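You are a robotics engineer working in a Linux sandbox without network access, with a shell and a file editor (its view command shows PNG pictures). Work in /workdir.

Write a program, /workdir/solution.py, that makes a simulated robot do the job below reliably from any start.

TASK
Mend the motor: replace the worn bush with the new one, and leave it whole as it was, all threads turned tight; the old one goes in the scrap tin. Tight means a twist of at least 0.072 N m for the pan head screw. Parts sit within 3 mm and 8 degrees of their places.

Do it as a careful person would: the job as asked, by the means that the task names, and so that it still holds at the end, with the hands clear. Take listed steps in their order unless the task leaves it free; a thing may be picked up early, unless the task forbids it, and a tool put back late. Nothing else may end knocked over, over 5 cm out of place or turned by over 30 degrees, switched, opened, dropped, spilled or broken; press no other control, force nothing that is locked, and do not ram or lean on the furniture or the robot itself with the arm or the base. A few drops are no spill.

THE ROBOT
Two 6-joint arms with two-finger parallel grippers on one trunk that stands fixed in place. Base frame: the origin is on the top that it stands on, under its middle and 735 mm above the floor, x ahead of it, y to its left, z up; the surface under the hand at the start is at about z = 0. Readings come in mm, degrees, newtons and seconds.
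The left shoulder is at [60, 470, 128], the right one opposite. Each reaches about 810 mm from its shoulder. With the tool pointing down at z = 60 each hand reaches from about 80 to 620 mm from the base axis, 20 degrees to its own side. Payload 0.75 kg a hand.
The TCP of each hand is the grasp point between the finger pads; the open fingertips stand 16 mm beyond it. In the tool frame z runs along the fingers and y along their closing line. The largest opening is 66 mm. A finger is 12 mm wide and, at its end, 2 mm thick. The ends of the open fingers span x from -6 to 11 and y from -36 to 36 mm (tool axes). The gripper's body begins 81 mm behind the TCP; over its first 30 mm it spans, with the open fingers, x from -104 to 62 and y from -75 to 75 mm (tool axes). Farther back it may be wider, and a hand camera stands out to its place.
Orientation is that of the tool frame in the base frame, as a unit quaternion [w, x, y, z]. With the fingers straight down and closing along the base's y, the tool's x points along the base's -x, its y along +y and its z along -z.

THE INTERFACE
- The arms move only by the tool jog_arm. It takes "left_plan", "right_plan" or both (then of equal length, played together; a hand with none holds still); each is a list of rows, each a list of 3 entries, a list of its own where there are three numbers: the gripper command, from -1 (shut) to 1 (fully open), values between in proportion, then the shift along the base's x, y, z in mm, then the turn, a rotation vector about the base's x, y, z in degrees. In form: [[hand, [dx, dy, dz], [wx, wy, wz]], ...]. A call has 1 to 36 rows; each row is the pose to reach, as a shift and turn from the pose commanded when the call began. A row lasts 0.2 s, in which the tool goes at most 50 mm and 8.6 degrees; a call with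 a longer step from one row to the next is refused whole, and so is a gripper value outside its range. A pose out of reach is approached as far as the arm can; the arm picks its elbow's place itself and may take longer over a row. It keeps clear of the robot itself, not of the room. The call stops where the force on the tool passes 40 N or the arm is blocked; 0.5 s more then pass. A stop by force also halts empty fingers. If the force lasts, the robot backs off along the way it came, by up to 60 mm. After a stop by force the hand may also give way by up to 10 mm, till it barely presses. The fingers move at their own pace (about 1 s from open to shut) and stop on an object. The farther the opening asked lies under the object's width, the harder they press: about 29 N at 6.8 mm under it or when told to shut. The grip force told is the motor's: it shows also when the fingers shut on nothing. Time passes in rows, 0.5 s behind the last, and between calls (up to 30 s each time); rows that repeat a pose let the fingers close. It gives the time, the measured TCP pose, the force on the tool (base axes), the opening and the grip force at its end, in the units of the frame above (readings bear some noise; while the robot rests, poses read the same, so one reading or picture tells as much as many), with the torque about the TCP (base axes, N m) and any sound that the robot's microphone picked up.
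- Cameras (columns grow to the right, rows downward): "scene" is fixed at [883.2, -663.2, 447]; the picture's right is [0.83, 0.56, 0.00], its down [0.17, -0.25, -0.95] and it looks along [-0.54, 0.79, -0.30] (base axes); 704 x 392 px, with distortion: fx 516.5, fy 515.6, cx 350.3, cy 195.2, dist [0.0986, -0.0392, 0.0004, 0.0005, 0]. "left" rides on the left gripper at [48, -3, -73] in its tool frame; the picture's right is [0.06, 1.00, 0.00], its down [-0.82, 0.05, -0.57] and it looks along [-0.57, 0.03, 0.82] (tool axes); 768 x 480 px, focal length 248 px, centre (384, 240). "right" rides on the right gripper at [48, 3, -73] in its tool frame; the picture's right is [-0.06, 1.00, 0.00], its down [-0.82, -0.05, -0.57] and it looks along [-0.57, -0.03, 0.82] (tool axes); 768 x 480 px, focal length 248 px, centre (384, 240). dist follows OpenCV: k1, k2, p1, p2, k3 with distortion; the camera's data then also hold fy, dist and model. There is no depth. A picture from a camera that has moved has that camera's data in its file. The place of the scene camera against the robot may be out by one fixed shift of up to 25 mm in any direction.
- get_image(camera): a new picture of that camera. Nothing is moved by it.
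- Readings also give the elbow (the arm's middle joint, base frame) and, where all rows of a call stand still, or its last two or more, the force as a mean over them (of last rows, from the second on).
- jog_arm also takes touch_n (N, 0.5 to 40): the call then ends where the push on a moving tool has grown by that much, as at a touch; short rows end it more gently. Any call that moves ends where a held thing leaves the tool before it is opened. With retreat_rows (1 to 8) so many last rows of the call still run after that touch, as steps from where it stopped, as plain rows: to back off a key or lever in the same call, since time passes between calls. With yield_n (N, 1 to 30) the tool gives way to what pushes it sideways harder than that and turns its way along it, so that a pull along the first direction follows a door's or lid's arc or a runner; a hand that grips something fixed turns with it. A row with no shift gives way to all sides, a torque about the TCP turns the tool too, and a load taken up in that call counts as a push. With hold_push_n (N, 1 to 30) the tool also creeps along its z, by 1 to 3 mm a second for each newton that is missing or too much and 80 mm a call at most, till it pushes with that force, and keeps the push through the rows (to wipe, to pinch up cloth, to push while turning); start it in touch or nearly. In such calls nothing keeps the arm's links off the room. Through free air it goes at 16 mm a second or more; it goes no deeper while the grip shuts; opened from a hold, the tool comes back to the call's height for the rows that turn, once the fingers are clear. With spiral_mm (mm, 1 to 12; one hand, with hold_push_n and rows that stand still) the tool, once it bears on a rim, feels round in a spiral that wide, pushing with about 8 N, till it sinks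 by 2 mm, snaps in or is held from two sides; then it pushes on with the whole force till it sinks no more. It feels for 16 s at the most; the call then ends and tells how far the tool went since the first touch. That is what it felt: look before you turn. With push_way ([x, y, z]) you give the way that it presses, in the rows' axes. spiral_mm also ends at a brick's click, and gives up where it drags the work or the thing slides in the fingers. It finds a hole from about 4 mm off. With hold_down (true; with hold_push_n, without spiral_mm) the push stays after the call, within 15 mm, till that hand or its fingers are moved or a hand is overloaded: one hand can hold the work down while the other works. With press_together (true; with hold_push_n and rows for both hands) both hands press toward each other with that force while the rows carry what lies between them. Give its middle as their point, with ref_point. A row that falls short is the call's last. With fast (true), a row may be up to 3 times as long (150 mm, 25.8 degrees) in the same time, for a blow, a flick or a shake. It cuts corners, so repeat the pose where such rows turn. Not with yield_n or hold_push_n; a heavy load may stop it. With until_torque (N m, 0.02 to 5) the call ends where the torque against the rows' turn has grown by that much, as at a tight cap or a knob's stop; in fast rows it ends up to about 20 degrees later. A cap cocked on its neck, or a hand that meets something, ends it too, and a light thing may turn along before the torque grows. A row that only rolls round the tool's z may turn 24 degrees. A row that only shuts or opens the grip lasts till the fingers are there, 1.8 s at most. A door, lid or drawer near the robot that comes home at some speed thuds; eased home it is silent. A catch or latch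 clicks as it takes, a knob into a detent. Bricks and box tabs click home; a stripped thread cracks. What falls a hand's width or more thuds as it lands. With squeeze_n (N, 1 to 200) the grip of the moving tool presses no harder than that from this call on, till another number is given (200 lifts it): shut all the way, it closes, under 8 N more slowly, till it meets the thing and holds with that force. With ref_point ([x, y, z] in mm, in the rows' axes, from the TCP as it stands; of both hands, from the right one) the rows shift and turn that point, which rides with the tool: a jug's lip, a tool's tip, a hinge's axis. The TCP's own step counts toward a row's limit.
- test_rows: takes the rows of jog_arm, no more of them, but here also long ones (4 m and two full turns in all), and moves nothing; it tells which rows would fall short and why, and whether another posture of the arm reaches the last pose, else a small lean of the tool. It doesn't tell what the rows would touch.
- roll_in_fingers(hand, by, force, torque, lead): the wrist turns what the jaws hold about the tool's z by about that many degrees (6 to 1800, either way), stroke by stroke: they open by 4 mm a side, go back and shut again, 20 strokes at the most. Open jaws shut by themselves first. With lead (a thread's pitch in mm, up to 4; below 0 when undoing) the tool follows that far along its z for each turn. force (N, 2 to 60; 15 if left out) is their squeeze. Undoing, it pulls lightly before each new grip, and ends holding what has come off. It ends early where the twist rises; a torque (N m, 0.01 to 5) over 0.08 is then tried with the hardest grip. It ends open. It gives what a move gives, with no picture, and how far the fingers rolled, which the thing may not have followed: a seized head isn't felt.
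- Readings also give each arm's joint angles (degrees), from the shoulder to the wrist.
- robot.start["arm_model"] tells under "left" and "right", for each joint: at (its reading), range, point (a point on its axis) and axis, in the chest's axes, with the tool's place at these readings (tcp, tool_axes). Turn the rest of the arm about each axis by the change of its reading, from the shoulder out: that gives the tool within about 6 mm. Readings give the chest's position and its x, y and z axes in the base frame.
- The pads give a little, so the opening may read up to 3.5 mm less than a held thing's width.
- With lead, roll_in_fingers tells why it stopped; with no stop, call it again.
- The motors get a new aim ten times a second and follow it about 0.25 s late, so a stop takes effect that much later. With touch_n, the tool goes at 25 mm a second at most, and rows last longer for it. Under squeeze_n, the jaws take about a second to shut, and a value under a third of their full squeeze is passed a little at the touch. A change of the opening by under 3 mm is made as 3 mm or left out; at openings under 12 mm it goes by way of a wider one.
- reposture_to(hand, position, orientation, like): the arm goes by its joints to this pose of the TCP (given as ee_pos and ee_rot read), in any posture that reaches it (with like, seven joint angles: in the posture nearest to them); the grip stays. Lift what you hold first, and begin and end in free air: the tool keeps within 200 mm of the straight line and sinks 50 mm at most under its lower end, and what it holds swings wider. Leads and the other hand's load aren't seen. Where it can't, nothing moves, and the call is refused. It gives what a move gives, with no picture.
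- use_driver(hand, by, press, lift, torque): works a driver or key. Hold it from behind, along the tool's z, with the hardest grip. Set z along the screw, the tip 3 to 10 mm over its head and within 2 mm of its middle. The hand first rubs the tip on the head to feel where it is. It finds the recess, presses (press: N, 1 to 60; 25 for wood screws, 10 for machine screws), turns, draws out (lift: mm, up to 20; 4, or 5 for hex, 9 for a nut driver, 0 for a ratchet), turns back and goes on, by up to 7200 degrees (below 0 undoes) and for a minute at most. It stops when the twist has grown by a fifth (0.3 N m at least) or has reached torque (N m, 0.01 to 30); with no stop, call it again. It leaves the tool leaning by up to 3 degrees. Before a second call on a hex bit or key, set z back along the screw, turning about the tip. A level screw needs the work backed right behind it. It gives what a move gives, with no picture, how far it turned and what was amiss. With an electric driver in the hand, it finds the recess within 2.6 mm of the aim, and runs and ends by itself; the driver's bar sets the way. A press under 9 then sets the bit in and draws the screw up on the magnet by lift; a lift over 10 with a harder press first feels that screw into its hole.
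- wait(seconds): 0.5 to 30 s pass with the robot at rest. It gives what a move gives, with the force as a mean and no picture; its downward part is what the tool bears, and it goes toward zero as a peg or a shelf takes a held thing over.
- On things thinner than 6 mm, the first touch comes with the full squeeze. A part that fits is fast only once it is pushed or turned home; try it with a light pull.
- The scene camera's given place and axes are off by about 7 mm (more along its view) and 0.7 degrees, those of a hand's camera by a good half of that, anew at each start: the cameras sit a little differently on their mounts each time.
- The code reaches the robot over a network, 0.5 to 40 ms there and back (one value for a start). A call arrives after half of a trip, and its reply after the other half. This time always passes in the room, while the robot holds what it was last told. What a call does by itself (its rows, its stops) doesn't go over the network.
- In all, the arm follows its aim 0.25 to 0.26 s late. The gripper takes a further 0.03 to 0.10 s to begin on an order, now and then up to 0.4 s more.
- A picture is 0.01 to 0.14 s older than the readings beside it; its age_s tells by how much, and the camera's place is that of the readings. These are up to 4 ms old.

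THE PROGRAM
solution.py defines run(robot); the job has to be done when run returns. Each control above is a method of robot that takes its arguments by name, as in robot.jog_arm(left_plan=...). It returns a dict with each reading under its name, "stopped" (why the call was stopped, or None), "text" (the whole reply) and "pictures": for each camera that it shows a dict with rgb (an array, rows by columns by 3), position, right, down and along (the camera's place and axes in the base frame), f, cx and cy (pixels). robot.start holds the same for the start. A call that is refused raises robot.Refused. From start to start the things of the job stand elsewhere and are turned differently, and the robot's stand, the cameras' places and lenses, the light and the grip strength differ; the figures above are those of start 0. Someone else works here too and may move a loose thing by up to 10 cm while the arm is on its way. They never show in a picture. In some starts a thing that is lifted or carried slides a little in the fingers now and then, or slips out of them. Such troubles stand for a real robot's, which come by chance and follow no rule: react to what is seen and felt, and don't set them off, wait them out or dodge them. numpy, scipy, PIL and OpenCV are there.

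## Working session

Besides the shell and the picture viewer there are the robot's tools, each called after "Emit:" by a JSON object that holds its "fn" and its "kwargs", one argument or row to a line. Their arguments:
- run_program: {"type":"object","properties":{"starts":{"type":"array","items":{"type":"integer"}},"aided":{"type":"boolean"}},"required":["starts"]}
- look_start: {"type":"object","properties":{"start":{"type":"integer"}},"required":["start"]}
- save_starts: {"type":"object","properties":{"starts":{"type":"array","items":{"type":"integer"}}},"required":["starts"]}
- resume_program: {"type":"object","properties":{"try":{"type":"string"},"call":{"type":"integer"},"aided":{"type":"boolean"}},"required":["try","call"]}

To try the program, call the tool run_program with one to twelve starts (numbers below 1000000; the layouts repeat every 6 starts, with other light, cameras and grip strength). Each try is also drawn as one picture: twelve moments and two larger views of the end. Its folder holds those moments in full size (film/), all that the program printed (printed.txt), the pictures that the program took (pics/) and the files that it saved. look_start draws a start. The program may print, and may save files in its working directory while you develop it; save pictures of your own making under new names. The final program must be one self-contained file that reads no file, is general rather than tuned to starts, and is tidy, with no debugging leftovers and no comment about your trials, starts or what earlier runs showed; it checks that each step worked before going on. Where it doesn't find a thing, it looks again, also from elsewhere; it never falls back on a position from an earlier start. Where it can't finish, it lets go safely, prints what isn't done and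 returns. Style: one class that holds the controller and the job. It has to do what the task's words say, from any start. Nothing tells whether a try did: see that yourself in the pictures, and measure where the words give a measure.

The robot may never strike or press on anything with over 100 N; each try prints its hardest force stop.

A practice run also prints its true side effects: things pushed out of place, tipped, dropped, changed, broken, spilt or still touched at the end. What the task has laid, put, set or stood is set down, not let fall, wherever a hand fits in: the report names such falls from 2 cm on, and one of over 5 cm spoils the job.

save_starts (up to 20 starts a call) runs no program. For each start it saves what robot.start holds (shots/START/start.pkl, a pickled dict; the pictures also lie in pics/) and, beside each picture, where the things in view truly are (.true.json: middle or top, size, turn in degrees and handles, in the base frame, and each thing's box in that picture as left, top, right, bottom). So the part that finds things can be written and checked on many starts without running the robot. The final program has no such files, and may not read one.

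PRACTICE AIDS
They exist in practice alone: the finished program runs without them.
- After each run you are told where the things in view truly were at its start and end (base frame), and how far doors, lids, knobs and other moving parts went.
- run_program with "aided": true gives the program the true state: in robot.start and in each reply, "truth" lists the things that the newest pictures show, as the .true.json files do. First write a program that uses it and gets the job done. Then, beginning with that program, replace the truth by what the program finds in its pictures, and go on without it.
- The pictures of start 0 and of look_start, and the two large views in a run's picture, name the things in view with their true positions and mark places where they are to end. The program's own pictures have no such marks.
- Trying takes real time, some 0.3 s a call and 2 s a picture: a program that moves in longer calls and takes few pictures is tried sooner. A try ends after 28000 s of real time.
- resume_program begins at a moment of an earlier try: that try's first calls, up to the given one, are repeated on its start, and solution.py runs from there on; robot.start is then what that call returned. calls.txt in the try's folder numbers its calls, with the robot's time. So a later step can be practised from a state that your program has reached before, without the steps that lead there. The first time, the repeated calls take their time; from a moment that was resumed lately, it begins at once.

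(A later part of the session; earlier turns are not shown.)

Emit:
{"fn": "run_program", "kwargs": {
  "starts": [144,145,146,147,148,149,150,151,152,153,154,155],
  "aided": true
}}

```text
start 144: the program ran to its end; ended at 2472 s after 1396 calls; force stops 0; side effects: none; picture: runs/066_start144/film.png
truly, at the start (base frame, mm): new bush middle [480.0, 100.0, 22.0], turned 90.0 degrees; oil slinger middle [430.0, -50.0, 114.0], turned 90.0 degrees; vented end cap middle [430.0, -50.0, 104.0], turned 90.0 degrees; pan head screw middle [405.0, -75.0, 110.0], turned 90.0 degrees; pan head screw middle [455.0, -75.0, 110.0], turned 90.0 degrees; pan head screw middle [455.0, -24.0, 110.0], turned 90.0 degrees; scrap tin top [390.0, 250.0, 16.0], turned 90.0 degrees; motor leaflet middle [170.0, -113.0, 133.0], turned 88.0 degrees; customer motor middle [415.0, -50.0, 87.0], turned 90.0 degrees; scrap tin middle [390.0, 250.0, 23.0], turned 90.0 degrees; motor service board middle [460.0, -50.0, 19.0], turned 90.0 degrees; service screwdriver middle [560.0, 240.0, 27.0], turned -90.0 degrees
truly, at the end (base frame, mm): vented end cap middle [429.0, -50.0, 103.0], turned 90.0 degrees; bush retainer middle [429.0, -49.0, 95.0], turned 100.0 degrees; pan head screw middle [403.0, -24.0, 110.0], turned 108.0 degrees; pan head screw middle [404.0, -75.0, 110.0], turned 154.0 degrees; pan head screw middle [455.0, -75.0, 110.0], turned 78.0 degrees; pan head screw middle [454.0, -24.0, 110.0], turned 47.0 degrees; worn bush middle [389.0, 252.0, 26.0], turned 122.0 degrees; scrap tin top [390.0, 250.0, 16.0], turned 90.0 degrees; scrap tin middle [390.0, 250.0, 23.0], turned 90.0 degrees; service screwdriver middle [560.0, 240.0,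 27.0], turned -90.0 degrees; customer motor middle [414.0, -50.0, 87.0], turned 90.0 degrees; motor leaflet middle [170.0, -113.0, 133.0], turned 88.0 degrees; motor service board middle [460.0, -50.0, 19.0], turned 90.0 degrees

start 145: the program ran to its end; ended at 2323 s after 1312 calls; force stops 0; side effects: none; picture: runs/066_start145/film.png
truly, at the start (base frame, mm): new bush middle [480.0, 100.0, 22.0], turned 90.0 degrees; oil slinger middle [430.0, -50.0, 114.0], turned 90.0 degrees; vented end cap middle [430.0, -50.0, 104.0], turned 90.0 degrees; bush retainer middle [430.0, -50.0, 95.0], turned 90.0 degrees; pan head screw middle [405.0, -75.0, 110.0], turned 90.0 degrees; pan head screw middle [455.0, -75.0, 110.0], turned 90.0 degrees; pan head screw middle [455.0, -25.0, 110.0], turned 90.0 degrees; scrap tin top [390.0, 250.0, 16.0], turned 90.0 degrees; motor leaflet middle [164.0, -117.0, 133.0], turned 90.0 degrees; customer motor middle [415.0, -50.0, 87.0], turned 90.0 degrees; motor service board middle [460.0, -50.0, 19.0], turned 90.0 degrees; scrap tin middle [390.0, 250.0, 23.0], turned 90.0 degrees; service screwdriver middle [560.0, 240.0, 27.0], turned -90.0 degrees
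truly, at the end (base frame, mm): vented end cap middle [429.0, -49.0, 103.0], turned 90.0 degrees; pan head screw middle [403.0, -24.0, 110.0], turned 60.0 degrees; pan head screw middle [403.0, -75.0, 110.0], turned 129.0 degrees; pan head screw middle [454.0, -75.0, 110.0], turned 155.0 degrees; pan head screw middle [454.0, -24.0, 110.0], turned 64.0 degrees; worn bush middle [389.0, 251.0, 26.0], turned 122.0 degrees; scrap tin top [390.0, 250.0, 16.0], turned 90.0 degrees; scrap tin middle [390.0, 250.0, 23.0], turned 90.0 degrees; service screwdriver middle [560.0, 240.0, 27.0], turned -90.0 degrees; customer motor middle [413.0, -49.0, 87.0], turned 90.0 degrees; motor leaflet middle [164.0, -117.0, 133.0], turned 90.0 degrees; motor service board middle [460.0, -50.0, 19.0], turned 90.0 degrees

start 146: the program ran to its end; ended at 2938 s after 1701 calls; force stops 0; side effects: none; picture: runs/066_start146/film.png
truly, at the start (base frame, mm): new bush middle [480.0, 100.0, 22.0], turned 90.0 degrees; oil slinger middle [430.0, -50.0, 114.0], turned 90.0 degrees; vented end cap middle [430.0, -50.0, 104.0], turned 90.0 degrees; bush retainer middle [430.0, -50.0, 95.0], turned 90.0 degrees; pan head screw middle [405.0, -24.0, 110.0], turned 90.0 degrees; pan head screw middle [405.0, -75.0, 110.0], turned 90.0 degrees; pan head screw middle [455.0, -75.0, 110.0], turned 90.0 degrees; pan head screw middle [455.0, -24.0, 110.0], turned 90.0 degrees; scrap tin top [390.0, 250.0, 16.0], turned 90.0 degrees; motor leaflet middle [175.0, -35.0, 133.0], turned 88.0 degrees; customer motor middle [415.0, -50.0, 87.0], turned 90.0 degrees; scrap tin middle [390.0, 250.0, 23.0], turned 90.0 degrees; motor service board middle [460.0, -50.0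, 19.0], turned 90.0 degrees; service screwdriver middle [560.0, 240.0, 27.0], turned -90.0 degrees
truly, at the end (base frame, mm): vented end cap middle [431.0, -48.0, 103.0], turned 90.0 degrees; pan head screw middle [404.0, -23.0, 110.0], turned 74.0 degrees; pan head screw middle [405.0, -74.0, 110.0], turned 52.0 degrees; pan head screw middle [456.0, -74.0, 110.0], turned 67.0 degrees; pan head screw middle [455.0, -23.0, 110.0], turned -103.0 degrees; worn bush middle [394.0, 249.0, 26.0], turned 119.0 degrees; scrap tin top [390.0, 251.0, 16.0], turned 90.0 degrees; scrap tin middle [390.0, 251.0, 23.0], turned 90.0 degrees; service screwdriver middle [560.0, 241.0, 27.0], turned -90.0 degrees; customer motor middle [415.0, -48.0, 87.0], turned 90.0 degrees; motor service board middle [460.0, -49.0, 19.0], turned 90.0 degrees; motor leaflet middle [175.0, -35.0, 133.0], turned 88.0 degrees

start 147: the program ran to its end; ended at 2734 s after 1581 calls; force stops 0; side effects: none; picture: runs/066_start147/film.png
truly, at the start (base frame, mm): new bush middle [480.0, 100.0, 22.0], turned 90.0 degrees; oil slinger middle [430.0, -50.0, 114.0], turned 90.0 degrees; vented end cap middle [430.0, -50.0, 104.0], turned 90.0 degrees; bush retainer middle [430.0, -50.0, 95.0], turned 90.0 degrees; pan head screw middle [405.0, -25.0, 110.0], turned 90.0 degrees; pan head screw middle [405.0, -75.0, 110.0], turned 90.0 degrees; pan head screw middle [455.0, -75.0, 110.0], turned 90.0 degrees; pan head screw middle [455.0, -25.0, 110.0], turned 90.0 degrees; scrap tin top [390.0, 250.0, 16.0], turned 90.0 degrees; motor leaflet middle [180.0, -73.0, 133.0], turned 88.0 degrees; customer motor middle [415.0, -50.0, 87.0], turned 90.0 degrees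; scrap tin middle [390.0, 250.0, 23.0], turned 90.0 degrees; motor service board middle [460.0, -50.0, 19.0], turned 90.0 degrees; service screwdriver middle [560.0, 240.0, 27.0], turned -90.0 degrees
truly, at the end (base frame, mm): oil slinger middle [428.0, -48.0, 114.0], turned 84.0 degrees; vented end cap middle [428.0, -49.0, 103.0], turned 90.0 degrees; bush retainer middle [428.0, -49.0, 95.0], turned 96.0 degrees; pan head screw middle [402.0, -24.0, 110.0], turned -173.0 degrees; pan head screw middle [403.0, -75.0, 110.0], turned 148.0 degrees; pan head screw middle [454.0, -74.0, 110.0], turned 110.0 degrees; pan head screw middle [453.0, -23.0, 110.0], turned -82.0 degrees; worn bush middle [390.0, 251.0, 26.0], turned 124.0 degrees; scrap tin top [390.0, 250.0, 16.0], turned 90.0 degrees; scrap tin middle [390.0, 250.0, 23.0], turned 90.0 degrees; service screwdriver middle [560.0, 240.0, 27.0], turned -90.0 degrees; customer motor middle [413.0, -49.0, 87.0], turned 91.0 degrees; motor leaflet middle [180.0, -73.0, 133.0], turned 88.0 degrees; motor service board middle [460.0, -50.0, 19.0], turned 90.0 degrees

start 148: the program ran to its end; ended at 1990 s after 1330 calls; force stops 0; side effects: none; picture: runs/066_start148/film.png
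truly, at the start (base frame, mm): new bush middle [480.0, 100.0, 22.0], turned 90.0 degrees; oil slinger middle [430.0, -50.0, 114.0], turned 90.0 degrees; vented end cap middle [430.0, -50.0, 104.0], turned 90.0 degrees; bush retainer middle [430.0, -50.0, 95.0], turned 90.0 degrees; pan head screw middle [405.0, -24.0, 110.0], turned 90.0 degrees; pan head screw middle [405.0, -75.0, 110.0], turned 90.0 degrees; pan head screw middle [455.0, -75.0, 110.0], turned 90.0 degrees; pan head screw middle [455.0, -24.0, 110.0], turned 90.0 degrees; scrap tin top [390.0, 250.0, 16.0], turned 90.0 degrees; customer motor middle [415.0, -50.0, 87.0], turned 90.0 degrees; motor leaflet middle [167.0, -18.0, 133.0], turned 88.0 degrees; scrap tin middle [390.0, 250.0, 23.0], turned 90.0 degrees; motor service board middle [460.0, -50.0, 19.0], turned 90.0 degrees; service screwdriver middle [560.0, 240.0, 27.0], turned -90.0 degrees
truly, at the end (base frame, mm): oil slinger middle [428.0, -49.0, 114.0], turned 85.0 degrees; vented end cap middle [427.0, -49.0, 104.0], turned 91.0 degrees; bush retainer middle [428.0, -49.0, 95.0], turned 91.0 degrees; pan head screw middle [401.0, -18.0, 118.0], turned -102.0 degrees; pan head screw middle [407.0, -75.0, 118.0], turned 100.0 degrees; pan head screw middle [454.0, -74.0, 115.0], turned -6.0 degrees; pan head screw middle [453.0, -23.0, 115.0], turned 45.0 degrees; worn bush middle [393.0, 248.0, 26.0], turned 115.0 degrees; customer motor middle [413.0, -49.0, 87.0], turned 91.0 degrees; motor service board middle [460.0, -50.0, 19.0], turned 90.0 degrees; motor leaflet middle [167.0, -18.0, 133.0], turned 88.0 degrees; scrap tin middle [390.0, 250.0, 23.0], turned 90.0 degrees; service screwdriver middle [560.0, 240.0, 27.0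], turned -90.0 degrees

start 149: the program ran to its end; ended at 2471 s after 1330 calls; force stops 0; side effects: none; picture: runs/066_start149/film.png
truly, at the start (base frame, mm): new bush middle [480.0, 100.0, 22.0], turned 90.0 degrees; vented end cap middle [430.0, -50.0, 104.0], turned 90.0 degrees; bush retainer middle [430.0, -50.0, 95.0], turned 90.0 degrees; pan head screw middle [405.0, -75.0, 110.0], turned 90.0 degrees; pan head screw middle [455.0, -75.0, 110.0], turned 90.0 degrees; pan head screw middle [455.0, -24.0, 110.0], turned 90.0 degrees; scrap tin top [390.0, 250.0, 16.0], turned 90.0 degrees; motor leaflet middle [173.0, -116.0, 133.0], turned 89.0 degrees; customer motor middle [415.0, -50.0, 87.0], turned 90.0 degrees; scrap tin middle [390.0, 250.0, 23.0], turned 90.0 degrees; motor service board middle [460.0, -50.0, 19.0], turned 90.0 degrees; service screwdriver middle [560.0, 240.0, 27.0], turned -90.0 degrees
truly, at the end (base frame, mm): vented end cap middle [428.0, -49.0, 103.0], turned 90.0 degrees; pan head screw middle [402.0, -23.0, 110.0], turned 90.0 degrees; pan head screw middle [402.0, -74.0, 110.0], turned 152.0 degrees; pan head screw middle [453.0, -74.0, 110.0], turned 134.0 degrees; pan head screw middle [453.0, -23.0, 110.0], turned 125.0 degrees; worn bush middle [392.0, 252.0, 26.0], turned 125.0 degrees; scrap tin top [390.0, 250.0, 16.0], turned 90.0 degrees; scrap tin middle [390.0, 250.0, 23.0], turned 90.0 degrees; service screwdriver middle [560.0, 240.0, 27.0], turned -90.0 degrees; customer motor middle [412.0, -49.0, 87.0], turned 90.0 degrees; motor leaflet middle [173.0, -116.0, 133.0], turned 89.0 degrees; motor service board middle [460.0, -50.0, 19.0], turned 90.0 degrees

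start 150: the program ran to its end; ended at 2325 s after 1297 calls; force stops 0; side effects: none; picture: runs/066_start150/film.png
truly, at the start (base frame, mm): new bush middle [480.0, 100.0, 22.0], turned 90.0 degrees; oil slinger middle [430.0, -50.0, 114.0], turned 90.0 degrees; vented end cap middle [430.0, -50.0, 104.0], turned 90.0 degrees; pan head screw middle [405.0, -24.0, 110.0], turned 90.0 degrees; pan head screw middle [405.0, -75.0, 110.0], turned 90.0 degrees; pan head screw middle [455.0, -75.0, 110.0], turned 90.0 degrees; pan head screw middle [455.0, -24.0, 110.0], turned 90.0 degrees; scrap tin top [390.0, 250.0, 16.0], turned 90.0 degrees; motor leaflet middle [170.0, -113.0, 133.0], turned 88.0 degrees; customer motor middle [415.0, -50.0, 87.0], turned 90.0 degrees; scrap tin middle [390.0, 250.0, 23.0], turned 90.0 degrees; motor service board middle [460.0, -50.0, 19.0], turned 90.0 degrees; service screwdriver middle [560.0, 240.0, 27.0], turned -90.0 degrees
truly, at the end (base frame, mm): oil slinger middle [429.0, -48.0, 114.0], turned 84.0 degrees; vented end cap middle [430.0, -48.0, 103.0], turned 90.0 degrees; pan head screw middle [403.0, -23.0, 110.0], turned 128.0 degrees; pan head screw middle [404.0, -74.0, 110.0], turned 131.0 degrees; pan head screw middle [455.0, -74.0, 110.0], turned 26.0 degrees; pan head screw middle [454.0, -23.0, 110.0], turned -137.0 degrees; worn bush middle [390.0, 251.0, 26.0], turned 127.0 degrees; scrap tin top [391.0, 251.0, 16.0], turned 90.0 degrees; scrap tin middle [391.0, 251.0, 23.0], turned 90.0 degrees; service screwdriver middle [561.0, 241.0, 27.0], turned -90.0 degrees; customer motor middle [414.0, -49.0, 87.0], turned 90.0 degrees; motor leaflet middle [170.0, -113.0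, 133.0], turned 88.0 degrees; motor service board middle [461.0, -49.0, 19.0], turned 90.0 degrees

start 151: the program ran to its end; ended at 2620 s after 1561 calls; force stops 0; side effects: none; picture: runs/066_start151/film.png
truly, at the start (base frame, mm): new bush middle [480.0, 100.0, 22.0], turned 90.0 degrees; oil slinger middle [430.0, -50.0, 114.0], turned 90.0 degrees; vented end cap middle [430.0, -50.0, 104.0], turned 90.0 degrees; bush retainer middle [430.0, -50.0, 95.0], turned 90.0 degrees; pan head screw middle [405.0, -24.0, 110.0], turned 90.0 degrees; pan head screw middle [405.0, -75.0, 110.0], turned 90.0 degrees; pan head screw middle [455.0, -75.0, 110.0], turned 90.0 degrees; pan head screw middle [455.0, -24.0, 110.0], turned 90.0 degrees; scrap tin top [390.0, 250.0, 16.0], turned 90.0 degrees; motor leaflet middle [164.0, -117.0, 133.0], turned 90.0 degrees; customer motor middle [415.0, -50.0, 87.0], turned 90.0 degrees; scrap tin middle [390.0, 250.0, 23.0], turned 90.0 degrees; motor service board middle [460.0, -50.0, 19.0], turned 90.0 degrees; service screwdriver middle [560.0, 240.0, 27.0], turned -90.0 degrees
truly, at the end (base frame, mm): oil slinger middle [429.0, -49.0, 114.0], turned 86.0 degrees; vented end cap middle [430.0, -49.0, 103.0], turned 90.0 degrees; pan head screw middle [404.0, -24.0, 110.0], turned -134.0 degrees; pan head screw middle [404.0, -75.0, 110.0], turned 93.0 degrees; pan head screw middle [455.0, -75.0, 110.0], turned -147.0 degrees; pan head screw middle [454.0, -24.0, 110.0], turned 23.0 degrees; worn bush middle [390.0, 248.0, 26.0], turned 125.0 degrees; scrap tin top [390.0, 250.0, 16.0], turned 90.0 degrees; scrap tin middle [390.0, 250.0, 23.0], turned 90.0 degrees; service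 screwdriver middle [560.0, 240.0, 27.0], turned -90.0 degrees; customer motor middle [414.0, -49.0, 87.0], turned 90.0 degrees; motor leaflet middle [164.0, -117.0, 133.0], turned 90.0 degrees; motor service board middle [460.0, -50.0, 19.0], turned 90.0 degrees

start 152: the program ran to its end; ended at 3025 s after 1714 calls; force stops 0; side effects: none; picture: runs/066_start152/film.png
truly, at the start (base frame, mm): new bush middle [480.0, 100.0, 22.0], turned 90.0 degrees; oil slinger middle [430.0, -50.0, 114.0], turned 90.0 degrees; vented end cap middle [430.0, -50.0, 104.0], turned 90.0 degrees; bush retainer middle [430.0, -50.0, 95.0], turned 90.0 degrees; pan head screw middle [405.0, -75.0, 110.0], turned 90.0 degrees; pan head screw middle [455.0, -75.0, 110.0], turned 90.0 degrees; pan head screw middle [455.0, -24.0, 110.0], turned 90.0 degrees; scrap tin top [390.0, 250.0, 16.0], turned 90.0 degrees; motor leaflet middle [175.0, -35.0, 133.0], turned 88.0 degrees; customer motor middle [415.0, -50.0, 87.0], turned 90.0 degrees; scrap tin middle [390.0, 250.0, 23.0], turned 90.0 degrees; motor service board middle [460.0, -50.0, 19.0], turned 90.0 degrees; service screwdriver middle [560.0, 240.0, 27.0], turned -90.0 degrees
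truly, at the end (base frame, mm): vented end cap middle [429.0, -49.0, 103.0], turned 91.0 degrees; pan head screw middle [402.0, -24.0, 110.0], turned -174.0 degrees; pan head screw middle [403.0, -75.0, 110.0], turned 39.0 degrees; pan head screw middle [453.0, -74.0, 110.0], turned -86.0 degrees; pan head screw middle [453.0, -23.0, 110.0], turned 52.0 degrees; worn bush middle [392.0, 250.0, 26.0], turned 123.0 degrees; scrap tin top [390.0, 250.0, 16.0], turned 90.0 degrees; scrap tin middle [390.0, 250.0, 23.0], turned 90.0 degrees; service screwdriver middle [560.0, 240.0, 27.0], turned -90.0 degrees; customer motor middle [413.0, -49.0, 87.0], turned 91.0 degrees; motor service board middle [460.0, -50.0, 19.0], turned 90.0 degrees; motor leaflet middle [175.0, -35.0, 133.0], turned 88.0 degrees

start 153: the program ran to its end; ended at 2835 s after 1659 calls; force stops 0; side effects: none; picture: runs/066_start153/film.png
truly, at the start (base frame, mm): new bush middle [480.0, 100.0, 22.0], turned 90.0 degrees; oil slinger middle [430.0, -50.0, 114.0], turned 90.0 degrees; vented end cap middle [430.0, -50.0, 104.0], turned 90.0 degrees; bush retainer middle [430.0, -50.0, 95.0], turned 90.0 degrees; pan head screw middle [405.0, -75.0, 110.0], turned 90.0 degrees; pan head screw middle [455.0, -75.0, 110.0], turned 90.0 degrees; pan head screw middle [455.0, -25.0, 110.0], turned 90.0 degrees; scrap tin top [390.0, 250.0, 16.0], turned 90.0 degrees; motor leaflet middle [180.0, -73.0, 133.0], turned 88.0 degrees; scrap tin middle [390.0, 250.0, 23.0], turned 90.0 degrees; customer motor middle [415.0, -50.0, 87.0], turned 90.0 degrees; motor service board middle [460.0, -50.0, 19.0], turned 90.0 degrees; service screwdriver middle [560.0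, 240.0, 27.0], turned -90.0 degrees
truly, at the end (base frame, mm): vented end cap middle [428.0, -50.0, 103.0], turned 91.0 degrees; pan head screw middle [402.0, -24.0, 110.0], turned -48.0 degrees; pan head screw middle [403.0, -75.0, 110.0], turned -81.0 degrees; pan head screw middle [454.0, -74.0, 110.0], turned -21.0 degrees; pan head screw middle [453.0, -23.0, 110.0], turned -88.0 degrees; worn bush middle [392.0, 252.0, 26.0], turned 120.0 degrees; scrap tin top [390.0, 250.0, 16.0], turned 90.0 degrees; scrap tin middle [390.0, 250.0, 23.0], turned 90.0 degrees; service screwdriver middle [560.0, 240.0, 27.0], turned -90.0 degrees; customer motor middle [413.0, -50.0, 87.0], turned 91.0 degrees; motor leaflet middle [180.0, -73.0, 133.0], turned 88.0 degrees; motor service board middle [460.0, -50.0, 19.0], turned 90.0 degrees

start 154: the program ran to its end; ended at 2027 s after 1407 calls; force stops 0; side effects: none; picture: runs/066_start154/film.png
truly, at the start (base frame, mm): new bush middle [480.0, 100.0, 22.0], turned 90.0 degrees; oil slinger middle [430.0, -50.0, 114.0], turned 90.0 degrees; vented end cap middle [430.0, -50.0, 104.0], turned 90.0 degrees; bush retainer middle [430.0, -50.0, 95.0], turned 90.0 degrees; pan head screw middle [405.0, -24.0, 110.0], turned 90.0 degrees; pan head screw middle [405.0, -75.0, 110.0], turned 90.0 degrees; pan head screw middle [455.0, -75.0, 110.0], turned 90.0 degrees; pan head screw middle [455.0, -24.0, 110.0], turned 90.0 degrees; scrap tin top [390.0, 250.0, 16.0], turned 90.0 degrees; scrap tin middle [390.0, 250.0, 23.0], turned 90.0 degrees; customer motor middle [415.0, -50.0, 87.0], turned 90.0 degrees; motor leaflet middle [167.0, -18.0, 133.0], turned 88.0 degrees;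 motor service board middle [460.0, -50.0, 19.0], turned 90.0 degrees; service screwdriver middle [560.0, 240.0, 27.0], turned -90.0 degrees
truly, at the end (base frame, mm): oil slinger middle [429.0, -49.0, 114.0], turned 84.0 degrees; vented end cap middle [429.0, -50.0, 104.0], turned 91.0 degrees; bush retainer middle [429.0, -49.0, 95.0], turned 101.0 degrees; pan head screw middle [403.0, -24.0, 115.0], turned 119.0 degrees; pan head screw middle [404.0, -75.0, 115.0], turned -91.0 degrees; pan head screw middle [454.0, -74.0, 115.0], turned -130.0 degrees; pan head screw middle [462.0, -24.0, 118.0], turned -96.0 degrees; worn bush middle [390.0, 247.0, 26.0], turned 122.0 degrees; scrap tin top [390.0, 250.0, 16.0], turned 90.0 degrees; customer motor middle [414.0, -49.0, 87.0], turned 91.0 degrees; motor service board middle [460.0, -50.0, 19.0], turned 90.0 degrees; scrap tin middle [390.0, 250.0, 23.0], turned 90.0 degrees; service screwdriver middle [560.0, 240.0, 27.0], turned -90.0 degrees; motor leaflet middle [167.0, -18.0, 133.0], turned 88.0 degrees

start 155: the program ran to its end; ended at 2539 s after 1414 calls; force stops 0; side effects: none; picture: runs/066_start155/film.png
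truly, at the start (base frame, mm): new bush middle [480.0, 100.0, 22.0], turned 90.0 degrees; oil slinger middle [430.0, -50.0, 114.0], turned 90.0 degrees; vented end cap middle [430.0, -50.0, 104.0], turned 90.0 degrees; bush retainer middle [430.0, -50.0, 95.0], turned 90.0 degrees; pan head screw middle [405.0, -25.0, 110.0], turned 90.0 degrees; pan head screw middle [405.0, -75.0, 110.0], turned 90.0 degrees; pan head screw middle [455.0, -75.0, 110.0], turned 90.0 degrees; pan head screw middle [455.0, -25.0, 110.0], turned 90.0 degrees; scrap tin top [390.0, 250.0, 16.0], turned 90.0 degrees; motor leaflet middle [173.0, -116.0, 133.0], turned 89.0 degrees; customer motor middle [415.0, -50.0, 87.0], turned 90.0 degrees; scrap tin middle [390.0, 250.0, 23.0], turned 90.0 degrees; motor service board middle [460.0, -50.0, 19.0], turned 90.0 degrees; service screwdriver middle [560.0, 240.0, 27.0], turned -90.0 degrees
truly, at the end (base frame, mm): oil slinger middle [428.0, -49.0, 114.0], turned 86.0 degrees; vented end cap middle [428.0, -49.0, 103.0], turned 90.0 degrees; bush retainer middle [428.0, -49.0, 95.0], turned 99.0 degrees; pan head screw middle [402.0, -24.0, 110.0], turned -155.0 degrees; pan head screw middle [402.0, -75.0, 110.0], turned 111.0 degrees; pan head screw middle [453.0, -75.0, 110.0], turned 70.0 degrees; pan head screw middle [453.0, -24.0, 110.0], turned -48.0 degrees; worn bush middle [391.0, 250.0, 26.0], turned 113.0 degrees; scrap tin top [390.0, 250.0, 16.0], turned 90.0 degrees; scrap tin middle [390.0, 250.0, 23.0], turned 90.0 degrees; service screwdriver middle [560.0, 240.0, 27.0], turned -90.0 degrees; customer motor middle [413.0, -49.0, 87.0], turned 90.0 degrees; motor leaflet middle [173.0, -116.0, 133.0], turned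 89.0 degrees; motor service board middle [460.0, -50.0, 19.0], turned 90.0 degrees
```

```bash
cd /workdir; for s in 148 154; do echo == $s; grep -nE "^.{0,14}(FORCE|DIP|stray|GRASP|SLIPPED|VERDICT|Unfinished|standing|TRUE|cap moved|CHECKPOINT (on3|capon))|Unfinished" runs/066_start$s/log.txt | cut -c1-190 | tail -62; done
```

```text
== 148
1:[0 0s] FORCE True
32:[69 93s] cap moved [-0.    0.2  -0.08] [ 0.11  0.   -0.89] 26
42:[148 271s] cap moved [-0.4   0.22  0.18] [ 0.22  0.1  -0.76] 33
52:[286 551s] cap moved [ 0.88  0.56 -0.41] [-0.09 -0.03 -0.31] 27
62:[366 734s] cap moved [ 0.15 -1.18 -0.05] [ 0.26  0.11 -0.74] 24
72:[449 922s] cap moved [-1.64  0.39 -0.39] [ 0.29 -0.27  0.22] 40
73:[449 922s] standing [0.92 0.96 0.94 0.93]
90:[476 962s] GRASP MISSED oil slinger 27.6
285:[777 1330s] CHECKPOINT on3 call 777
292:[784 1342s] stray -0.01 [-9.28 34.44 -0.21] -145.71
323:[830 1395s] DIP 0 [0.22 2.19] [(121.0, 19), (115.0, 0), (115.0, 0), (115.0, 0)]
324:[830 1395s] FORCED
329:[840 1409s] cap moved [ 0.02  0.08 -0.47] [ 0.23 -0.29  1.53] 39
330:[840 1409s] standing [0.64 0.96 0.94 0.88]
332:[844 1412s] cap moved [-0.03  0.22 -0.43] [ 0.43 -0.19  1.53] 36
333:[844 1412s] standing [0.67 0.94 0.93 0.92]
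349:[870 1444s] stray 0.41 [-27.86   1.15  -0.25] 64.05
359:[900 1484s] stray 0.0 [35.37 10.37  0.3 ] 119.84
374:[941 1542s] stray -0.06 [34.33 10.5   0.24] 128.02
395:[979 1589s] TRUE ([([429.0, -50.0, 122.0], 1)], [(129.0, 1), (128.0, 1), (129.0, 1), (128.0, 1)])
412:[994 1602s] TRUE ([([428.0, -49.0, 110.0], 2)], [(118.0, 2), (115.0, 1), (116.0, 2), (116.0, 2)])
413:[994 1602s] VERDICT [ 0.25  0.75 -0.75  1.5 ]
422:[1010 1618s] TRUE ([([428.0, -49.0, 118.0], 0)], [(124.0, 0), (125.0, 0), (125.0, 0), (124.0, 0)])
434:[1020 1626s] TRUE ([([429.0, -49.0, 111.0], 1)], [(118.0, 1), (117.0, 1), (118.0, 1), (117.0, 1)])
435:[1020 1626s] VERDICT [ 0.    0.   -0.25  0.5 ]
440:[1030 1640s] cap moved [-0.12 -0.48 -0.51] [ 0.5  -0.2   0.35] 41
441:[1030 1640s] standing [0.9  0.92 0.53 0.9 ]
443:[1034 1643s] cap moved [ 0.1  -0.11 -0.38] [ 0.21 -0.15  0.41] 37
444:[1034 1643s] standing [0.93 0.95 0.51 0.92]
451:[1049 1663s] cap moved [-0.27  0.94 -0.6 ] [-0.12  0.06  1.04] 23
457:[1061 1678s] cap moved [ 0.62  0.15 -0.14] [0.02 0.05 0.64] 13
463:[1075 1693s] cap moved [ 0.18 -0.04 -0.21] [-0.04 -0.03  0.56] 12
469:[1086 1706s] cap moved [-0.01 -0.02  0.08] [0.21 0.14 0.68] 13
475:[1099 1721s] cap moved [ 0.   -0.03 -0.23] [0.14 0.08 0.72] 13
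481:[1110 1734s] cap moved
487:[1121 1747s] cap moved
493:[1132 1759s] cap moved [ 0.11 -0.09 -0.04] [ 0.02 -0.14  0.27] 13
499:[1143 1772s] cap moved
505:[1154 1785s] cap moved [-0.17 -0.09  0.17] [0.14 0.09 0.38] 13
511:[1165 1798s] cap moved [-0.15 -0.09  0.14] [0.23 0.18 0.44] 12
517:[1176 1811s] cap moved
523:[1187 1824s] cap moved [0.18 0.38 0.07] [0.11 0.05 0.35] 12
529:[1198 1836s] cap moved [ 0.14 -0.17 -0.13] [0.21 0.12 0.19] 12
535:[1209 1849s] cap moved
541:[1220 1861s] cap moved [-1.01 -0.09 -0.1 ] [-0.03 -0.1   0.98] 13
547:[1231 1874s] cap moved [-0.12 -0.47  0.22] [0.23 0.14 0.78] 12
553:[1242 1887s] cap moved
559:[1253 1900s] cap moved [ 0.    0.13 -0.12] [0.26 0.09 0.81] 12
565:[1264 1912s] cap moved
571:[1275 1925s] cap moved [0.15 0.09 0.12] [0.2  0.16 0.86] 12
577:[1286 1938s] cap moved [-0.03 -0.37  0.  ] [0.08 0.19 0.79] 12
583:[1297 1951s] cap moved
589:[1308 1964s] cap moved [-0.04 -0.07  0.26] [0.25 0.26 0.91] 12
595:[1319 1977s] cap moved [-0.74  0.91 -0.53] [ 0.38 -0.1   0.17] 13
601:[1330 1990s] cap moved
625:    raise Unfinished("a screw's head could not be gripped")
626:<run_path>.Unfinished: a screw's head could not be gripped
== 154
1:[0 0s] FORCE False
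32:[69 92s] cap moved [ 0.14  0.17 -0.22] [ 0.11  0.05 -0.92] 24
42:[149 264s] cap moved [-0.11  0.09 -0.03] [ 0.38  0.17 -0.56] 34
52:[298 549s] cap moved [ 0.49  0.72 -0.46] [-0.25 -0.06 -0.42] 21
68:[388 746s] cap moved [ 0.01 -2.17 -0.33] [ 0.16  0.06 -1.44] 24
78:[475 932s] cap moved [-2.95  1.44 -0.49] [ 0.08 -0.09 -0.44] 41
79:[475 932s] standing [0.91 0.97 0.95 0.79]
289:[843 1371s] CHECKPOINT on3 call 843
296:[850 1382s] stray 0.06 [-17.43  12.85  -0.29] -156.11
318:[897 1438s] TRUE ([([429.0, -49.0, 121.0], 1)], [(127.0, 1), (128.0, 1), (127.0, 1), (127.0, 1)])
331:[908 1447s] TRUE ([([428.0, -51.0, 111.0], 1)], [(118.0, 0), (117.0, 1), (118.0, 0), (117.0, 0)])
332:[908 1447s] VERDICT [-0.75 -0.75 -1.   -0.5 ]
336:[917 1459s] cap moved [ 0.17  0.53 -0.55] [0.29 0.03 0.32] 40
337:[917 1459s] standing [0.93 0.94 0.95 0.68]
339:[921 1461s] cap moved [-0.04  0.25 -0.26] [ 0.02 -0.37  0.33] 41
340:[921 1461s] standing [0.92 0.96 0.93 0.67]
357:[947 1493s] stray 0.01 [-17.2   13.46  -0.23] -159.04
378:[985 1538s] TRUE ([([430.0, -51.0, 122.0], 0)], [(129.0, 0), (128.0, 0), (128.0, 0), (128.0, 0)])
393:[998 1549s] TRUE ([([429.0, -50.0, 108.0], 0)], [(115.0, 0), (115.0, 0), (115.0, 0), (115.0, 0)])
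394:[998 1549s] VERDICT [-1.5   0.3  -1.   -0.27]
399:[1008 1563s] cap moved [ 0.02  0.08 -0.47] [ 0.08 -0.19  1.36] 42
400:[1008 1563s] standing [0.92 0.96 0.95 0.66]
402:[1012 1566s] cap moved [ 0.    0.35 -0.41] [ 0.33 -0.03  1.35] 40
403:[1012 1566s] standing [0.91 0.95 0.92 0.78]
410:[1031 1590s] cap moved [-1.27 -1.2   3.69] [0.23 0.17 4.61] 26
414:[1054 1630s] cap moved [-0.03  0.46  0.37] [ 0.23 -0.03  0.02] 31
420:[1068 1645s] cap moved [ 0.9  -0.52  0.26] [0.07 0.05 0.04] 36
426:[1081 1659s] cap moved [-0.86 -0.49  0.29] [ 0.08  0.08 -0.19] 34
432:[1093 1673s] cap moved [-0.62 -0.02  0.49] [0.1  0.   0.07] 36
438:[1107 1688s] cap moved [1.5  0.63 0.08] [0.11 0.05 0.06] 38
444:[1119 1701s] cap moved [-0.08 -0.2   0.1 ] [0.27 0.05 0.07] 31
450:[1130 1713s] cap moved [-0.02  0.77  0.12] [0.04 0.07 0.02] 34
456:[1141 1726s] cap moved [-1.66 -1.19  0.25] [0.16 0.01 0.11] 31
462:[1154 1740s] cap moved [ 0.76 -0.14  0.27] [0.05 0.13 0.07] 33
468:[1165 1754s] cap moved [-0.86  1.17  0.41] [ 0.17  0.07 -0.06] 33
474:[1178 1768s] cap moved [-0.1   0.06  0.31] [-0.04 -0.06  0.03] 34
480:[1193 1785s] cap moved [-0.    0.12  0.29] [0.31 0.1  0.09] 33
486:[1208 1802s] cap moved [ 0.85 -0.87  0.27] [ 0.28  0.05 -0.12] 34
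492:[1224 1820s] cap moved [ 0.01 -0.11  0.29] [ 0.03 -0.01 -0.39] 33
498:[1237 1835s] cap moved [-0.77  0.24  0.24] [0.1  0.07 0.2 ] 33
504:[1254 1854s] cap moved [1.49 0.98 0.22] [0.13 0.11 0.12] 32
510:[1267 1869s] cap moved [-0.04 -1.11  0.41] [ 0.15 -0.1   0.03] 31
516:[1279 1883s] cap moved [0.1  0.15 0.47] [ 0.13 -0.01  0.09] 32
522:[1297 1904s] cap moved [-0.4  -0.69  0.27] [ 0.28 -0.1   0.07] 26
528:[1316 1925s] cap moved [-0.1   0.06  0.18] [ 0.11 -0.03  0.1 ] 31
534:[1331 1942s] cap moved [-0.02  0.03  0.37] [0.02 0.06 0.1 ] 34
540:[1346 1958s] cap moved [0.12 0.28 0.25] [0.21 0.01 0.06] 32
546:[1362 1976s] cap moved [-0.74  0.33  0.09] [0.08 0.01 0.07] 34
552:[1375 1991s] cap moved [ 0.6  -0.76  0.38] [ 0.22 -0.04  0.1 ] 31
558:[1388 2005s] cap moved [0.53 0.62 0.11] [0.18 0.   0.38] 30
564:[1407 2027s] cap moved [-0.08  0.05  0.32] [0.17 0.18 0.18] 33
588:    raise Unfinished("a screw's head could not be gripped")
589:<run_path>.Unfinished: a screw's head could not be gripped
```

```bash
cd /workdir && for s in 144 145 146 147 149 150 151 152 153 155; do echo == $s; grep -E "^.{0,14}(FORCE|stray|GRASP|SLIPPED|VERDICT|Unfinished|AGAIN|STUCK|on shaft|fallen|REFUSED)" runs/066_start$s/log.txt | cut -c1-90 | tr '\n' ';' | cut -c1-1500; echo; done
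```

```text
== 144
[0 0s] FORCE False;[503 977s] fallen oil slinger 0.72 [ 376.93 -197.86   12.  ] [0. 0. 1.];[526 1006s] fallen bush retainer 0.57 [ 385.86 -263.86   12.  ] [0. 0. 1.];[540 1023s] SLIPPED felt ring [431.76 -48.33 150.49] 7.7;[567 1055s] fallen felt ring 0.76 [ 376.27 -329.9    12.  ] [0. 0. 1.];[592 1087s] fallen worn bush 0.77 [337.78  44.6   12.  ] [0. 0. 1.];[604 1101s] fallen worn bush 0.82 [338.18  43.59  12.  ] [0. 0. 1.];[627 1129s] fallen new bush 0.74 [481.36 101.04  12.  ] [0. 0. 1.];[631 1133s] fallen new bush 0.78 [480.73 100.39  12.  ] [0. 0. 1.];[649 1154s] fallen new bush 0.76 [336.73  46.12  12.  ] [0. 0. 1.];[656 1166s] fallen new bush 0.55 [336.53  45.83  12.  ] [0. 0. 1.];[699 1213s] fallen felt ring 0.76 [ 376.26 -329.85   12.  ] [0. 0. 1.];[731 1252s] fallen bush retainer 0.48 [ 386.79 -263.05   12.  ] [0. 0. 1.];[772 1300s] fallen oil slinger 0.73 [ 376.07 -198.12   12.  ] [0. 0. 1.];[807 1344s] stray 0.24 [-11.85  39.41  -0.27] 122.95;[863 1406s] VERDICT [-0.5  -0.5  -0.75 -0.25];

== 145
[0 0s] FORCE False;[523 1015s] fallen oil slinger 0.75 [ 376.24 -190.95   12.  ] [0. 0. 1.];[546 1045s] fallen bush retainer 0.54 [ 386.45 -257.51   12.  ] [0. 0. 1.];[571 1077s] fallen felt ring 0.71 [ 375.92 -321.02   12.  ] [0. 0. 1.];[594 1107s] fallen worn bush 0.8 [336.54  51.57  12.  ] [0. 0. 1.];[606 1122s] fallen worn bush 0.85 [337.4   52.56  12.  ] [0. 0. 1.];[631 1151s] fallen new bush 0.73 [479.44 108.81  12.  ] [0. 0. 1.];[635 1155s] fallen new bush 0.78 [480.25 108.22  12.  ] [0. 0. 1.];[651 1172s] fallen new bush 0.75 [336.33  53.19  12.  ] [0. 0. 1.];[658 1184s] fallen new bush 0.54 [335.99  52.46  12.  ] [0. 0. 1.];[697 1230s] fallen felt ring 0.74 [ 375.98 -320.99   12.  ] [0. 0. 1.];[734 1275s] fallen bush retainer 0.54 [ 386.11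 -258.     12.  ] [0. 0. 1.];[773 1321s] fallen oil slinger 0.75 [ 376.38 -190.9    12.  ] [0. 0. 1.];[802 1358s] stray 0.03 [-10.87  34.09  -0.21] 1.76;[857 1420s] VERDICT [ 0.25 -0.25 -0.25  0.25];

== 146
[0 0s] FORCE True;[519 1042s] fallen oil slinger 0.71 [ 377.54 -198.93   12.  ] [0. 0. 1.];[543 1073s] fallen bush retainer 0.55 [ 386.41 -261.35   12.  ] [0. 0. 1.];[572 1109s] fallen felt ring 0.69 [ 378.54 -326.14   12.  ] [0. 0. 1.];[595 1140s] fallen worn bush 0.78 [340.98  46.74  12.  ] [0. 0. 1.];[607 1154s] fallen worn bush 0.85 [340.25  46.04  12.  ] [0. 0. 1.];[632 1185s] fallen new bush 0.71 [485.35 104.2   12.  ] [0. 0. 1.];[636 1189s] fallen new bush 0.74 [485.76 104.13  12.  ] [0. 0. 1.];[660 1214s] fallen new bush 0.75 [339.03  48.89  12.  ] [0. 0. 1.];[667 1226s] fallen new bush 0.55 [339.18  50.27  12.  ] [0. 0. 1.];[703 1271s] fallen felt ring 0.73 [ 378.47 -326.37   12.  ] [0. 0. 1.];[740 1314s] fallen bush retainer 0.56 [ 386.72 -261.72   12.  ] [0. 0. 1.];[771 1352s] fallen oil slinger 0.71 [ 376.98 -198.39   12.  ] [0. 0. 1.];[807 1398s] stray -0.0 [-10.2   33.53   0.01] 38.21;[924 1512s] FORCED;[967 1564s] stray 0.61 [-8.75 45.67 -0.01] 78.38;[989 1596s] stray 0.55 [ 14.3  -21.01   0.07] 79.07;[1030 1654s] stray 0.51 [ 14.19 -20.02   0.01] 78.9;[1061 1695s] stray 0.4 [-27.07  -0.63  -0.17] 62.89;[1099 1749s] stray 0.38 [-26.24  -1.06  -0.18] 58.75;[1129 1790s] stray -0.06 [ 11.7  -33.32   0.05] 178.93;[1168 1844s] stray -0.08 [-32.42 -12.3   -0.18] 87.17;[1226 1908s] VERDICT [-1.6  -1.08 -1.63 -0.79];

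== 147
[0 0s] FORCE True;[525 1018s] fallen oil slinger 0.7 [ 383.11 -194.69   12.  ] [0. 0. 1.];[551 1051s] fallen bush retainer 0.52 [ 391.51 -260.47   12.  ] [0. 0. 1.];[575 1082s] fallen felt ring 0.7 [ 382.5  -328.93   12.  ] [0. 0. 1.];[598 1112s] fallen worn bush 0.75 [340.55  47.78  12.  ] [0. 0. 1.];[610 1127s] fallen worn bush 0.85 [342.17  47.34  12.  ] [0. 0. 1.];[635 1156s] fallen new bush 0.73 [487.2  103.99  12.  ] [0. 0. 1.];[639 1160s] fallen new bush 0.76 [487.31 103.1   12.  ] [0. 0. 1.];[660 1184s] fallen new bush 0.75 [342.12  48.52  12.  ] [0. 0. 1.];[667 1196s] fallen new bush 0.58 [341.64  49.13  12.  ] [0. 0. 1.];[712 1248s] fallen felt ring 0.72 [ 383.29 -329.3    12.  ] [0. 0. 1.];[741 1282s] fallen bush retainer 0.51 [ 391.8  -260.63   12.  ] [0. 0. 1.];[778 1329s] fallen oil slinger 0.72 [ 383.21 -195.81   12.  ] [0. 0. 1.];[813 1375s] stray 0.05 [-11.09  34.64  -0.34] 4.68;[862 1430s] FORCED;[903 1481s] stray 0.63 [-23.44  40.87  -0.59] 143.16;[926 1521s] stray 0.54 [29.01 11.38  0.2 ] -40.47;[966 1579s] stray 0.53 [20.45 17.23  0.06] 160.81;[991 1620s] stray 0.02 [-13.69  34.49  -0.36] -147.39;[1032 1682s] stray 0.18 [-29.03 -39.78   0.06] 75.75;[1088 1744s] VERDICT [-0.25  2.75  2.75 -0.25];[1112 1765s] VERDICT [ 1.    0.   -0.25  0.25];

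== 149
[0 0s] FORCE False;[505 1032s] fallen oil slinger 0.75 [ 373.41 -198.13   12.  ] [0. 0. 1.];[532 1066s] fallen bush retainer 0.56 [ 383.19 -264.81   12.  ] [0. 0. 1.];[558 1101s] fallen felt ring 0.75 [ 373.97 -327.9    12.  ] [0. 0. 1.];[580 1131s] fallen worn bush 0.78 [333.31  45.1   12.  ] [0. 0. 1.];[592 1146s] fallen worn bush 0.84 [334.49  46.54  12.  ] [0. 0. 1.];[614 1173s] fallen new bush 0.71 [480.23 100.46  12.  ] [0. 0. 1.];[618 1177s] fallen new bush 0.74 [480.04 100.97  12.  ] [0. 0. 1.];[636 1196s] fallen new bush 0.72 [333.9   47.65  12.  ] [0. 0. 1.];[643 1208s] fallen new bush 0.57 [333.41  45.97  12.  ] [0. 0. 1.];[681 1254s] fallen felt ring 0.74 [ 374.03 -327.82   12.  ] [0. 0. 1.];[711 1294s] fallen bush retainer 0.58 [ 382.96 -265.12   12.  ] [0. 0. 1.];[744 1338s] fallen oil slinger 0.76 [ 372.87 -198.45   12.  ] [0. 0. 1.];[770 1374s] stray 0.08 [-6.84 30.21 -0.13] -65.46;[823 1435s] VERDICT [-0.25 -0.5  -0.75  0.  ];

== 150
[0 0s] FORCE False;[492 973s] fallen oil slinger 0.74 [ 377.71 -197.07   12.  ] [0. 0. 1.];[514 1003s] fallen bush retainer 0.53 [ 387.26 -263.19   12.  ] [0. 0. 1.];[536 1033s] fallen felt ring 0.76 [ 379.52 -328.8    12.  ] [0. 0. 1.];[560 1064s] fallen worn bush 0.78 [338.89  45.32  12.  ] [0. 0. 1.];[572 1078s] fallen worn bush 0.83 [337.89  45.06  12.  ] [0. 0. 1.];[600 1111s] fallen new bush 0.7 [480.89 100.34  12.  ] [0. 0. 1.];[604 1115s] fallen new bush 0.74 [482.17 100.07  12.  ] [0. 0. 1.];[625 1138s] fallen new bush 0.75 [338.18  45.23  12.  ] [0. 0. 1.];[632 1150s] fallen new bush 0.53 [338.83  45.33  12.  ] [0. 0. 1.];[667 1192s] fallen felt ring 0.75 [ 379.76 -328.87   12.  ] [0. 0. 1.];[696 1229s] fallen bush retainer 0.53 [ 388.32 -262.38   12.  ] [0. 0. 1.];[734 1276s] fallen oil slinger 0.73 [ 377.41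 -197.1    12.  ] [0. 0. 1.];[771 1325s] stray 0.05 [-6.49 33.8  -0.14] -29.67;[834 1396s] VERDICT [ 0.   -1.   -1.5  -0.25];

== 151
[0 0s] FORCE True;[570 1069s] fallen oil slinger 0.73 [ 377.52 -191.28   12.  ] [0. 0. 1.];[595 1101s] fallen bush retainer 0.55 [ 387.7  -257.58   12.  ] [0. 0. 1.];[620 1134s] fallen felt ring 0.72 [ 378.04 -320.46   12.  ] [0. 0. 1.];[642 1163s] fallen worn bush 0.78 [335.79  53.69  12.  ] [0. 0. 1.];[654 1178s] fallen worn bush 0.84 [336.54  54.05  12.  ] [0. 0. 1.];[680 1207s] fallen new bush 0.68 [480.04 109.06  12.  ] [0. 0. 1.];[684 1211s] fallen new bush 0.74 [481.17 109.53  12.  ] [0. 0. 1.];[705 1234s] fallen new bush 0.73 [335.28  54.12  12.  ] [0. 0. 1.];[712 1246s] fallen new bush 0.56 [334.46  53.85  12.  ] [0. 0. 1.];[756 1295s] fallen felt ring 0.72 [ 377.82 -320.74   12.  ] [0. 0. 1.];[790 1334s] fallen bush retainer 0.52 [ 388.69 -256.89   12.  ] [0. 0. 1.];[834 1386s] fallen oil slinger 0.74 [ 377.68 -192.33   12.  ] [0. 0. 1.];[871 1432s] stray 0.0 [-32.75 -10.19  -0.25] -90.59;[919 1485s] FORCED;[986 1555s] stray 0.06 [-11.71  35.51  -0.16] -151.1;[1046 1619s] VERDICT [0.5  3.75 4.25 3.75];[1066 1636s] VERDICT [ 0.   -0.5  -0.5  -0.25];

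== 152
[0 0s] FORCE True;[506 1050s] fallen oil slinger 0.72 [ 379.14 -198.49   12.  ] [0. 0. 1.];[529 1081s] fallen bush retainer 0.53 [ 389.13 -263.87   12.  ] [0. 0. 1.];[553 1113s] fallen felt ring 0.75 [ 379.36 -328.1    12.  ] [0. 0. 1.];[577 1144s] fallen worn bush 0.76 [339.95  45.87  12.  ] [0. 0. 1.];[589 1159s] fallen worn bush 0.86 [340.33  44.49  12.  ] [0. 0. 1.];[615 1191s] fallen new bush 0.73 [484.54 103.69  12.  ] [0. 0. 1.];[619 1196s] fallen new bush 0.74 [485.15 103.47  12.  ] [0. 0. 1.];[638 1217s] fallen new bush 0.78 [338.93  48.6   12.  ] [0. 0. 1.];[645 1229s] fallen new bush 0.59 [339.43  49.48  12.  ] [0. 0. 1.];[684 1276s] fallen felt ring 0.73 [ 379.05 -327.88   12.  ] [0. 0. 1.];[714 1313s] fallen bush retainer 0.52 [ 389.35 -264.41   12.  ] [0. 0. 1.];[756 1362s] fallen oil slinger 0.73 [ 378.73 -197.98   12.  ] [0. 0. 1.];[788 1407s] stray -0.02 [-7.73 32.51 -0.22] -8.49;[869 1493s] FORCED;[910 1545s] stray 0.73 [  6.32 -20.32   0.17] 107.96;[935 1590s] stray 0.64 [41.48 20.95  0.08] 51.95;[974 1648s] stray 0.67 [41.95 20.88  0.  ] 51.33;[996 1684s] stray 0.39 [-26.77   1.48  -0.12] 55.27;[1046 1761s] stray 0.47 [46.49  9.69  0.08] -29.44;[1071 1804s] stray 0.39 [-26.21   0.28  -0.1 ] 51.02;[1128 1881s] stray 0.41 [-26.63   0.91  -0.13] 55.12;[1158 1923s] stray -0.03 [-7.6  35.37 -0.22] 35.08;[1193 1975s] stray -0.01 [-33.37  -9.2   -0.1 ] 123.06;[1242 2030s] VERDICT [-0.75 -0.5  -1.    4.5 ];[1263 2048s] VERDICT [-1.25 -1.   -1.5  -1.  ];

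== 153
[0 0s] FORCE True;[512 989s] fallen oil slinger 0.75 [ 383.76 -198.34   12.  ] [0. 0. 1.];[538 1022s] fallen bush retainer 0.58 [ 393.17 -263.37   12.  ] [0. 0. 1.];[562 1053s] fallen felt ring 0.72 [ 383.22 -326.57   12.  ] [0. 0. 1.];[587 1084s] fallen worn bush 0.77 [344.09  46.38  12.  ] [0. 0. 1.];[599 1098s] fallen worn bush 0.87 [345.06  46.49  12.  ] [0. 0. 1.];[622 1125s] fallen new bush 0.73 [487.28 103.6   12.  ] [0. 0. 1.];[626 1129s] fallen new bush 0.74 [485.8  102.81  12.  ] [0. 0. 1.];[642 1147s] fallen new bush 0.74 [343.36  47.45  12.  ] [0. 0. 1.];[649 1158s] fallen new bush 0.6 [341.68  47.99  12.  ] [0. 0. 1.];[691 1207s] fallen felt ring 0.74 [ 383.01 -326.88   12.  ] [0. 0. 1.];[726 1248s] fallen bush retainer 0.56 [ 393.12 -263.32   12.  ] [0. 0. 1.];[760 1288s] fallen oil slinger 0.76 [ 383.1  -198.81   12.  ] [0. 0. 1.];[791 1330s] stray 0.04 [-10.15  34.98  -0.46] 6.22;[844 1388s] FORCED;[885 1438s] stray 0.61 [-46.41  -6.15  -0.21] 160.78;[907 1476s] stray 0.65 [-22.8   41.77  -0.61] 124.61;[942 1526s] stray 0.65 [-23.73  41.37  -0.59] 125.0;[971 1571s] stray 0.54 [  0.97 -25.62   0.29] 141.08;[1009 1625s] stray 0.54 [  1.14 -25.98   0.29] 145.93;[1032 1664s] stray 0.52 [20.95 15.64 -0.01] 162.07;[1077 1725s] stray 0.54 [21.59 14.15 -0.  ] 160.2;[1099 1762s] stray 0.04 [-9.59 32.92 -0.42] -7.9;[1136 1819s] stray 0.01 [-8.71 33.18 -0.38] -4.01;[1182 1870s] VERDICT [-0.25  0.   -0.5   0.25];

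== 155
[0 0s] FORCE False;[511 1027s] fallen oil slinger 0.73 [ 372.49 -199.11   12.  ] [0. 0. 1.];[533 1057s] fallen bush retainer 0.57 [ 384.22 -265.3    12.  ] [0. 0. 1.];[558 1091s] fallen felt ring 0.74 [ 373.97 -329.15   12.  ] [0. 0. 1.];[583 1124s] fallen worn bush 0.8 [333.99  43.41  12.  ] [0. 0. 1.];[595 1138s] fallen worn bush 0.85 [334.45  44.38  12.  ] [0. 0. 1.];[620 1168s] fallen new bush 0.71 [479.26 100.2   12.  ] [0. 0. 1.];[624 1172s] fallen new bush 0.73 [479.86 100.36  12.  ] [0. 0. 1.];[642 1191s] fallen new bush 0.75 [332.97  47.81  12.  ] [0. 0. 1.];[649 1203s] fallen new bush 0.58 [332.44  46.04  12.  ] [0. 0. 1.];[691 1252s] fallen felt ring 0.71 [ 373.9  -328.96   12.  ] [0. 0. 1.];[705 1270s] AGAIN felt ring;[716 1284s] fallen felt ring 0.74 [ 372.68 -329.75   12.  ] [0. 0. 1.];[729 1301s] AGAIN felt ring;[739 1316s] fallen felt ring 0.73 [ 372.35 -330.3    12.  ] [0. 0. 1.];[771 1358s] fallen bush retainer 0.54 [ 384.43 -264.83   12.  ] [0. 0. 1.];[814 1408s] fallen oil slinger 0.72 [ 373.18 -199.47   12.  ] [0. 0. 1.];[855 1462s] stray -0.02 [-10.58  34.04  -0.1 ] -143.5;[906 1521s] VERDICT [ 2.    2.    1.75 -0.5 ];[924 1536s] VERDICT [-1.11 -1.31 -1.74 -0.92];
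```

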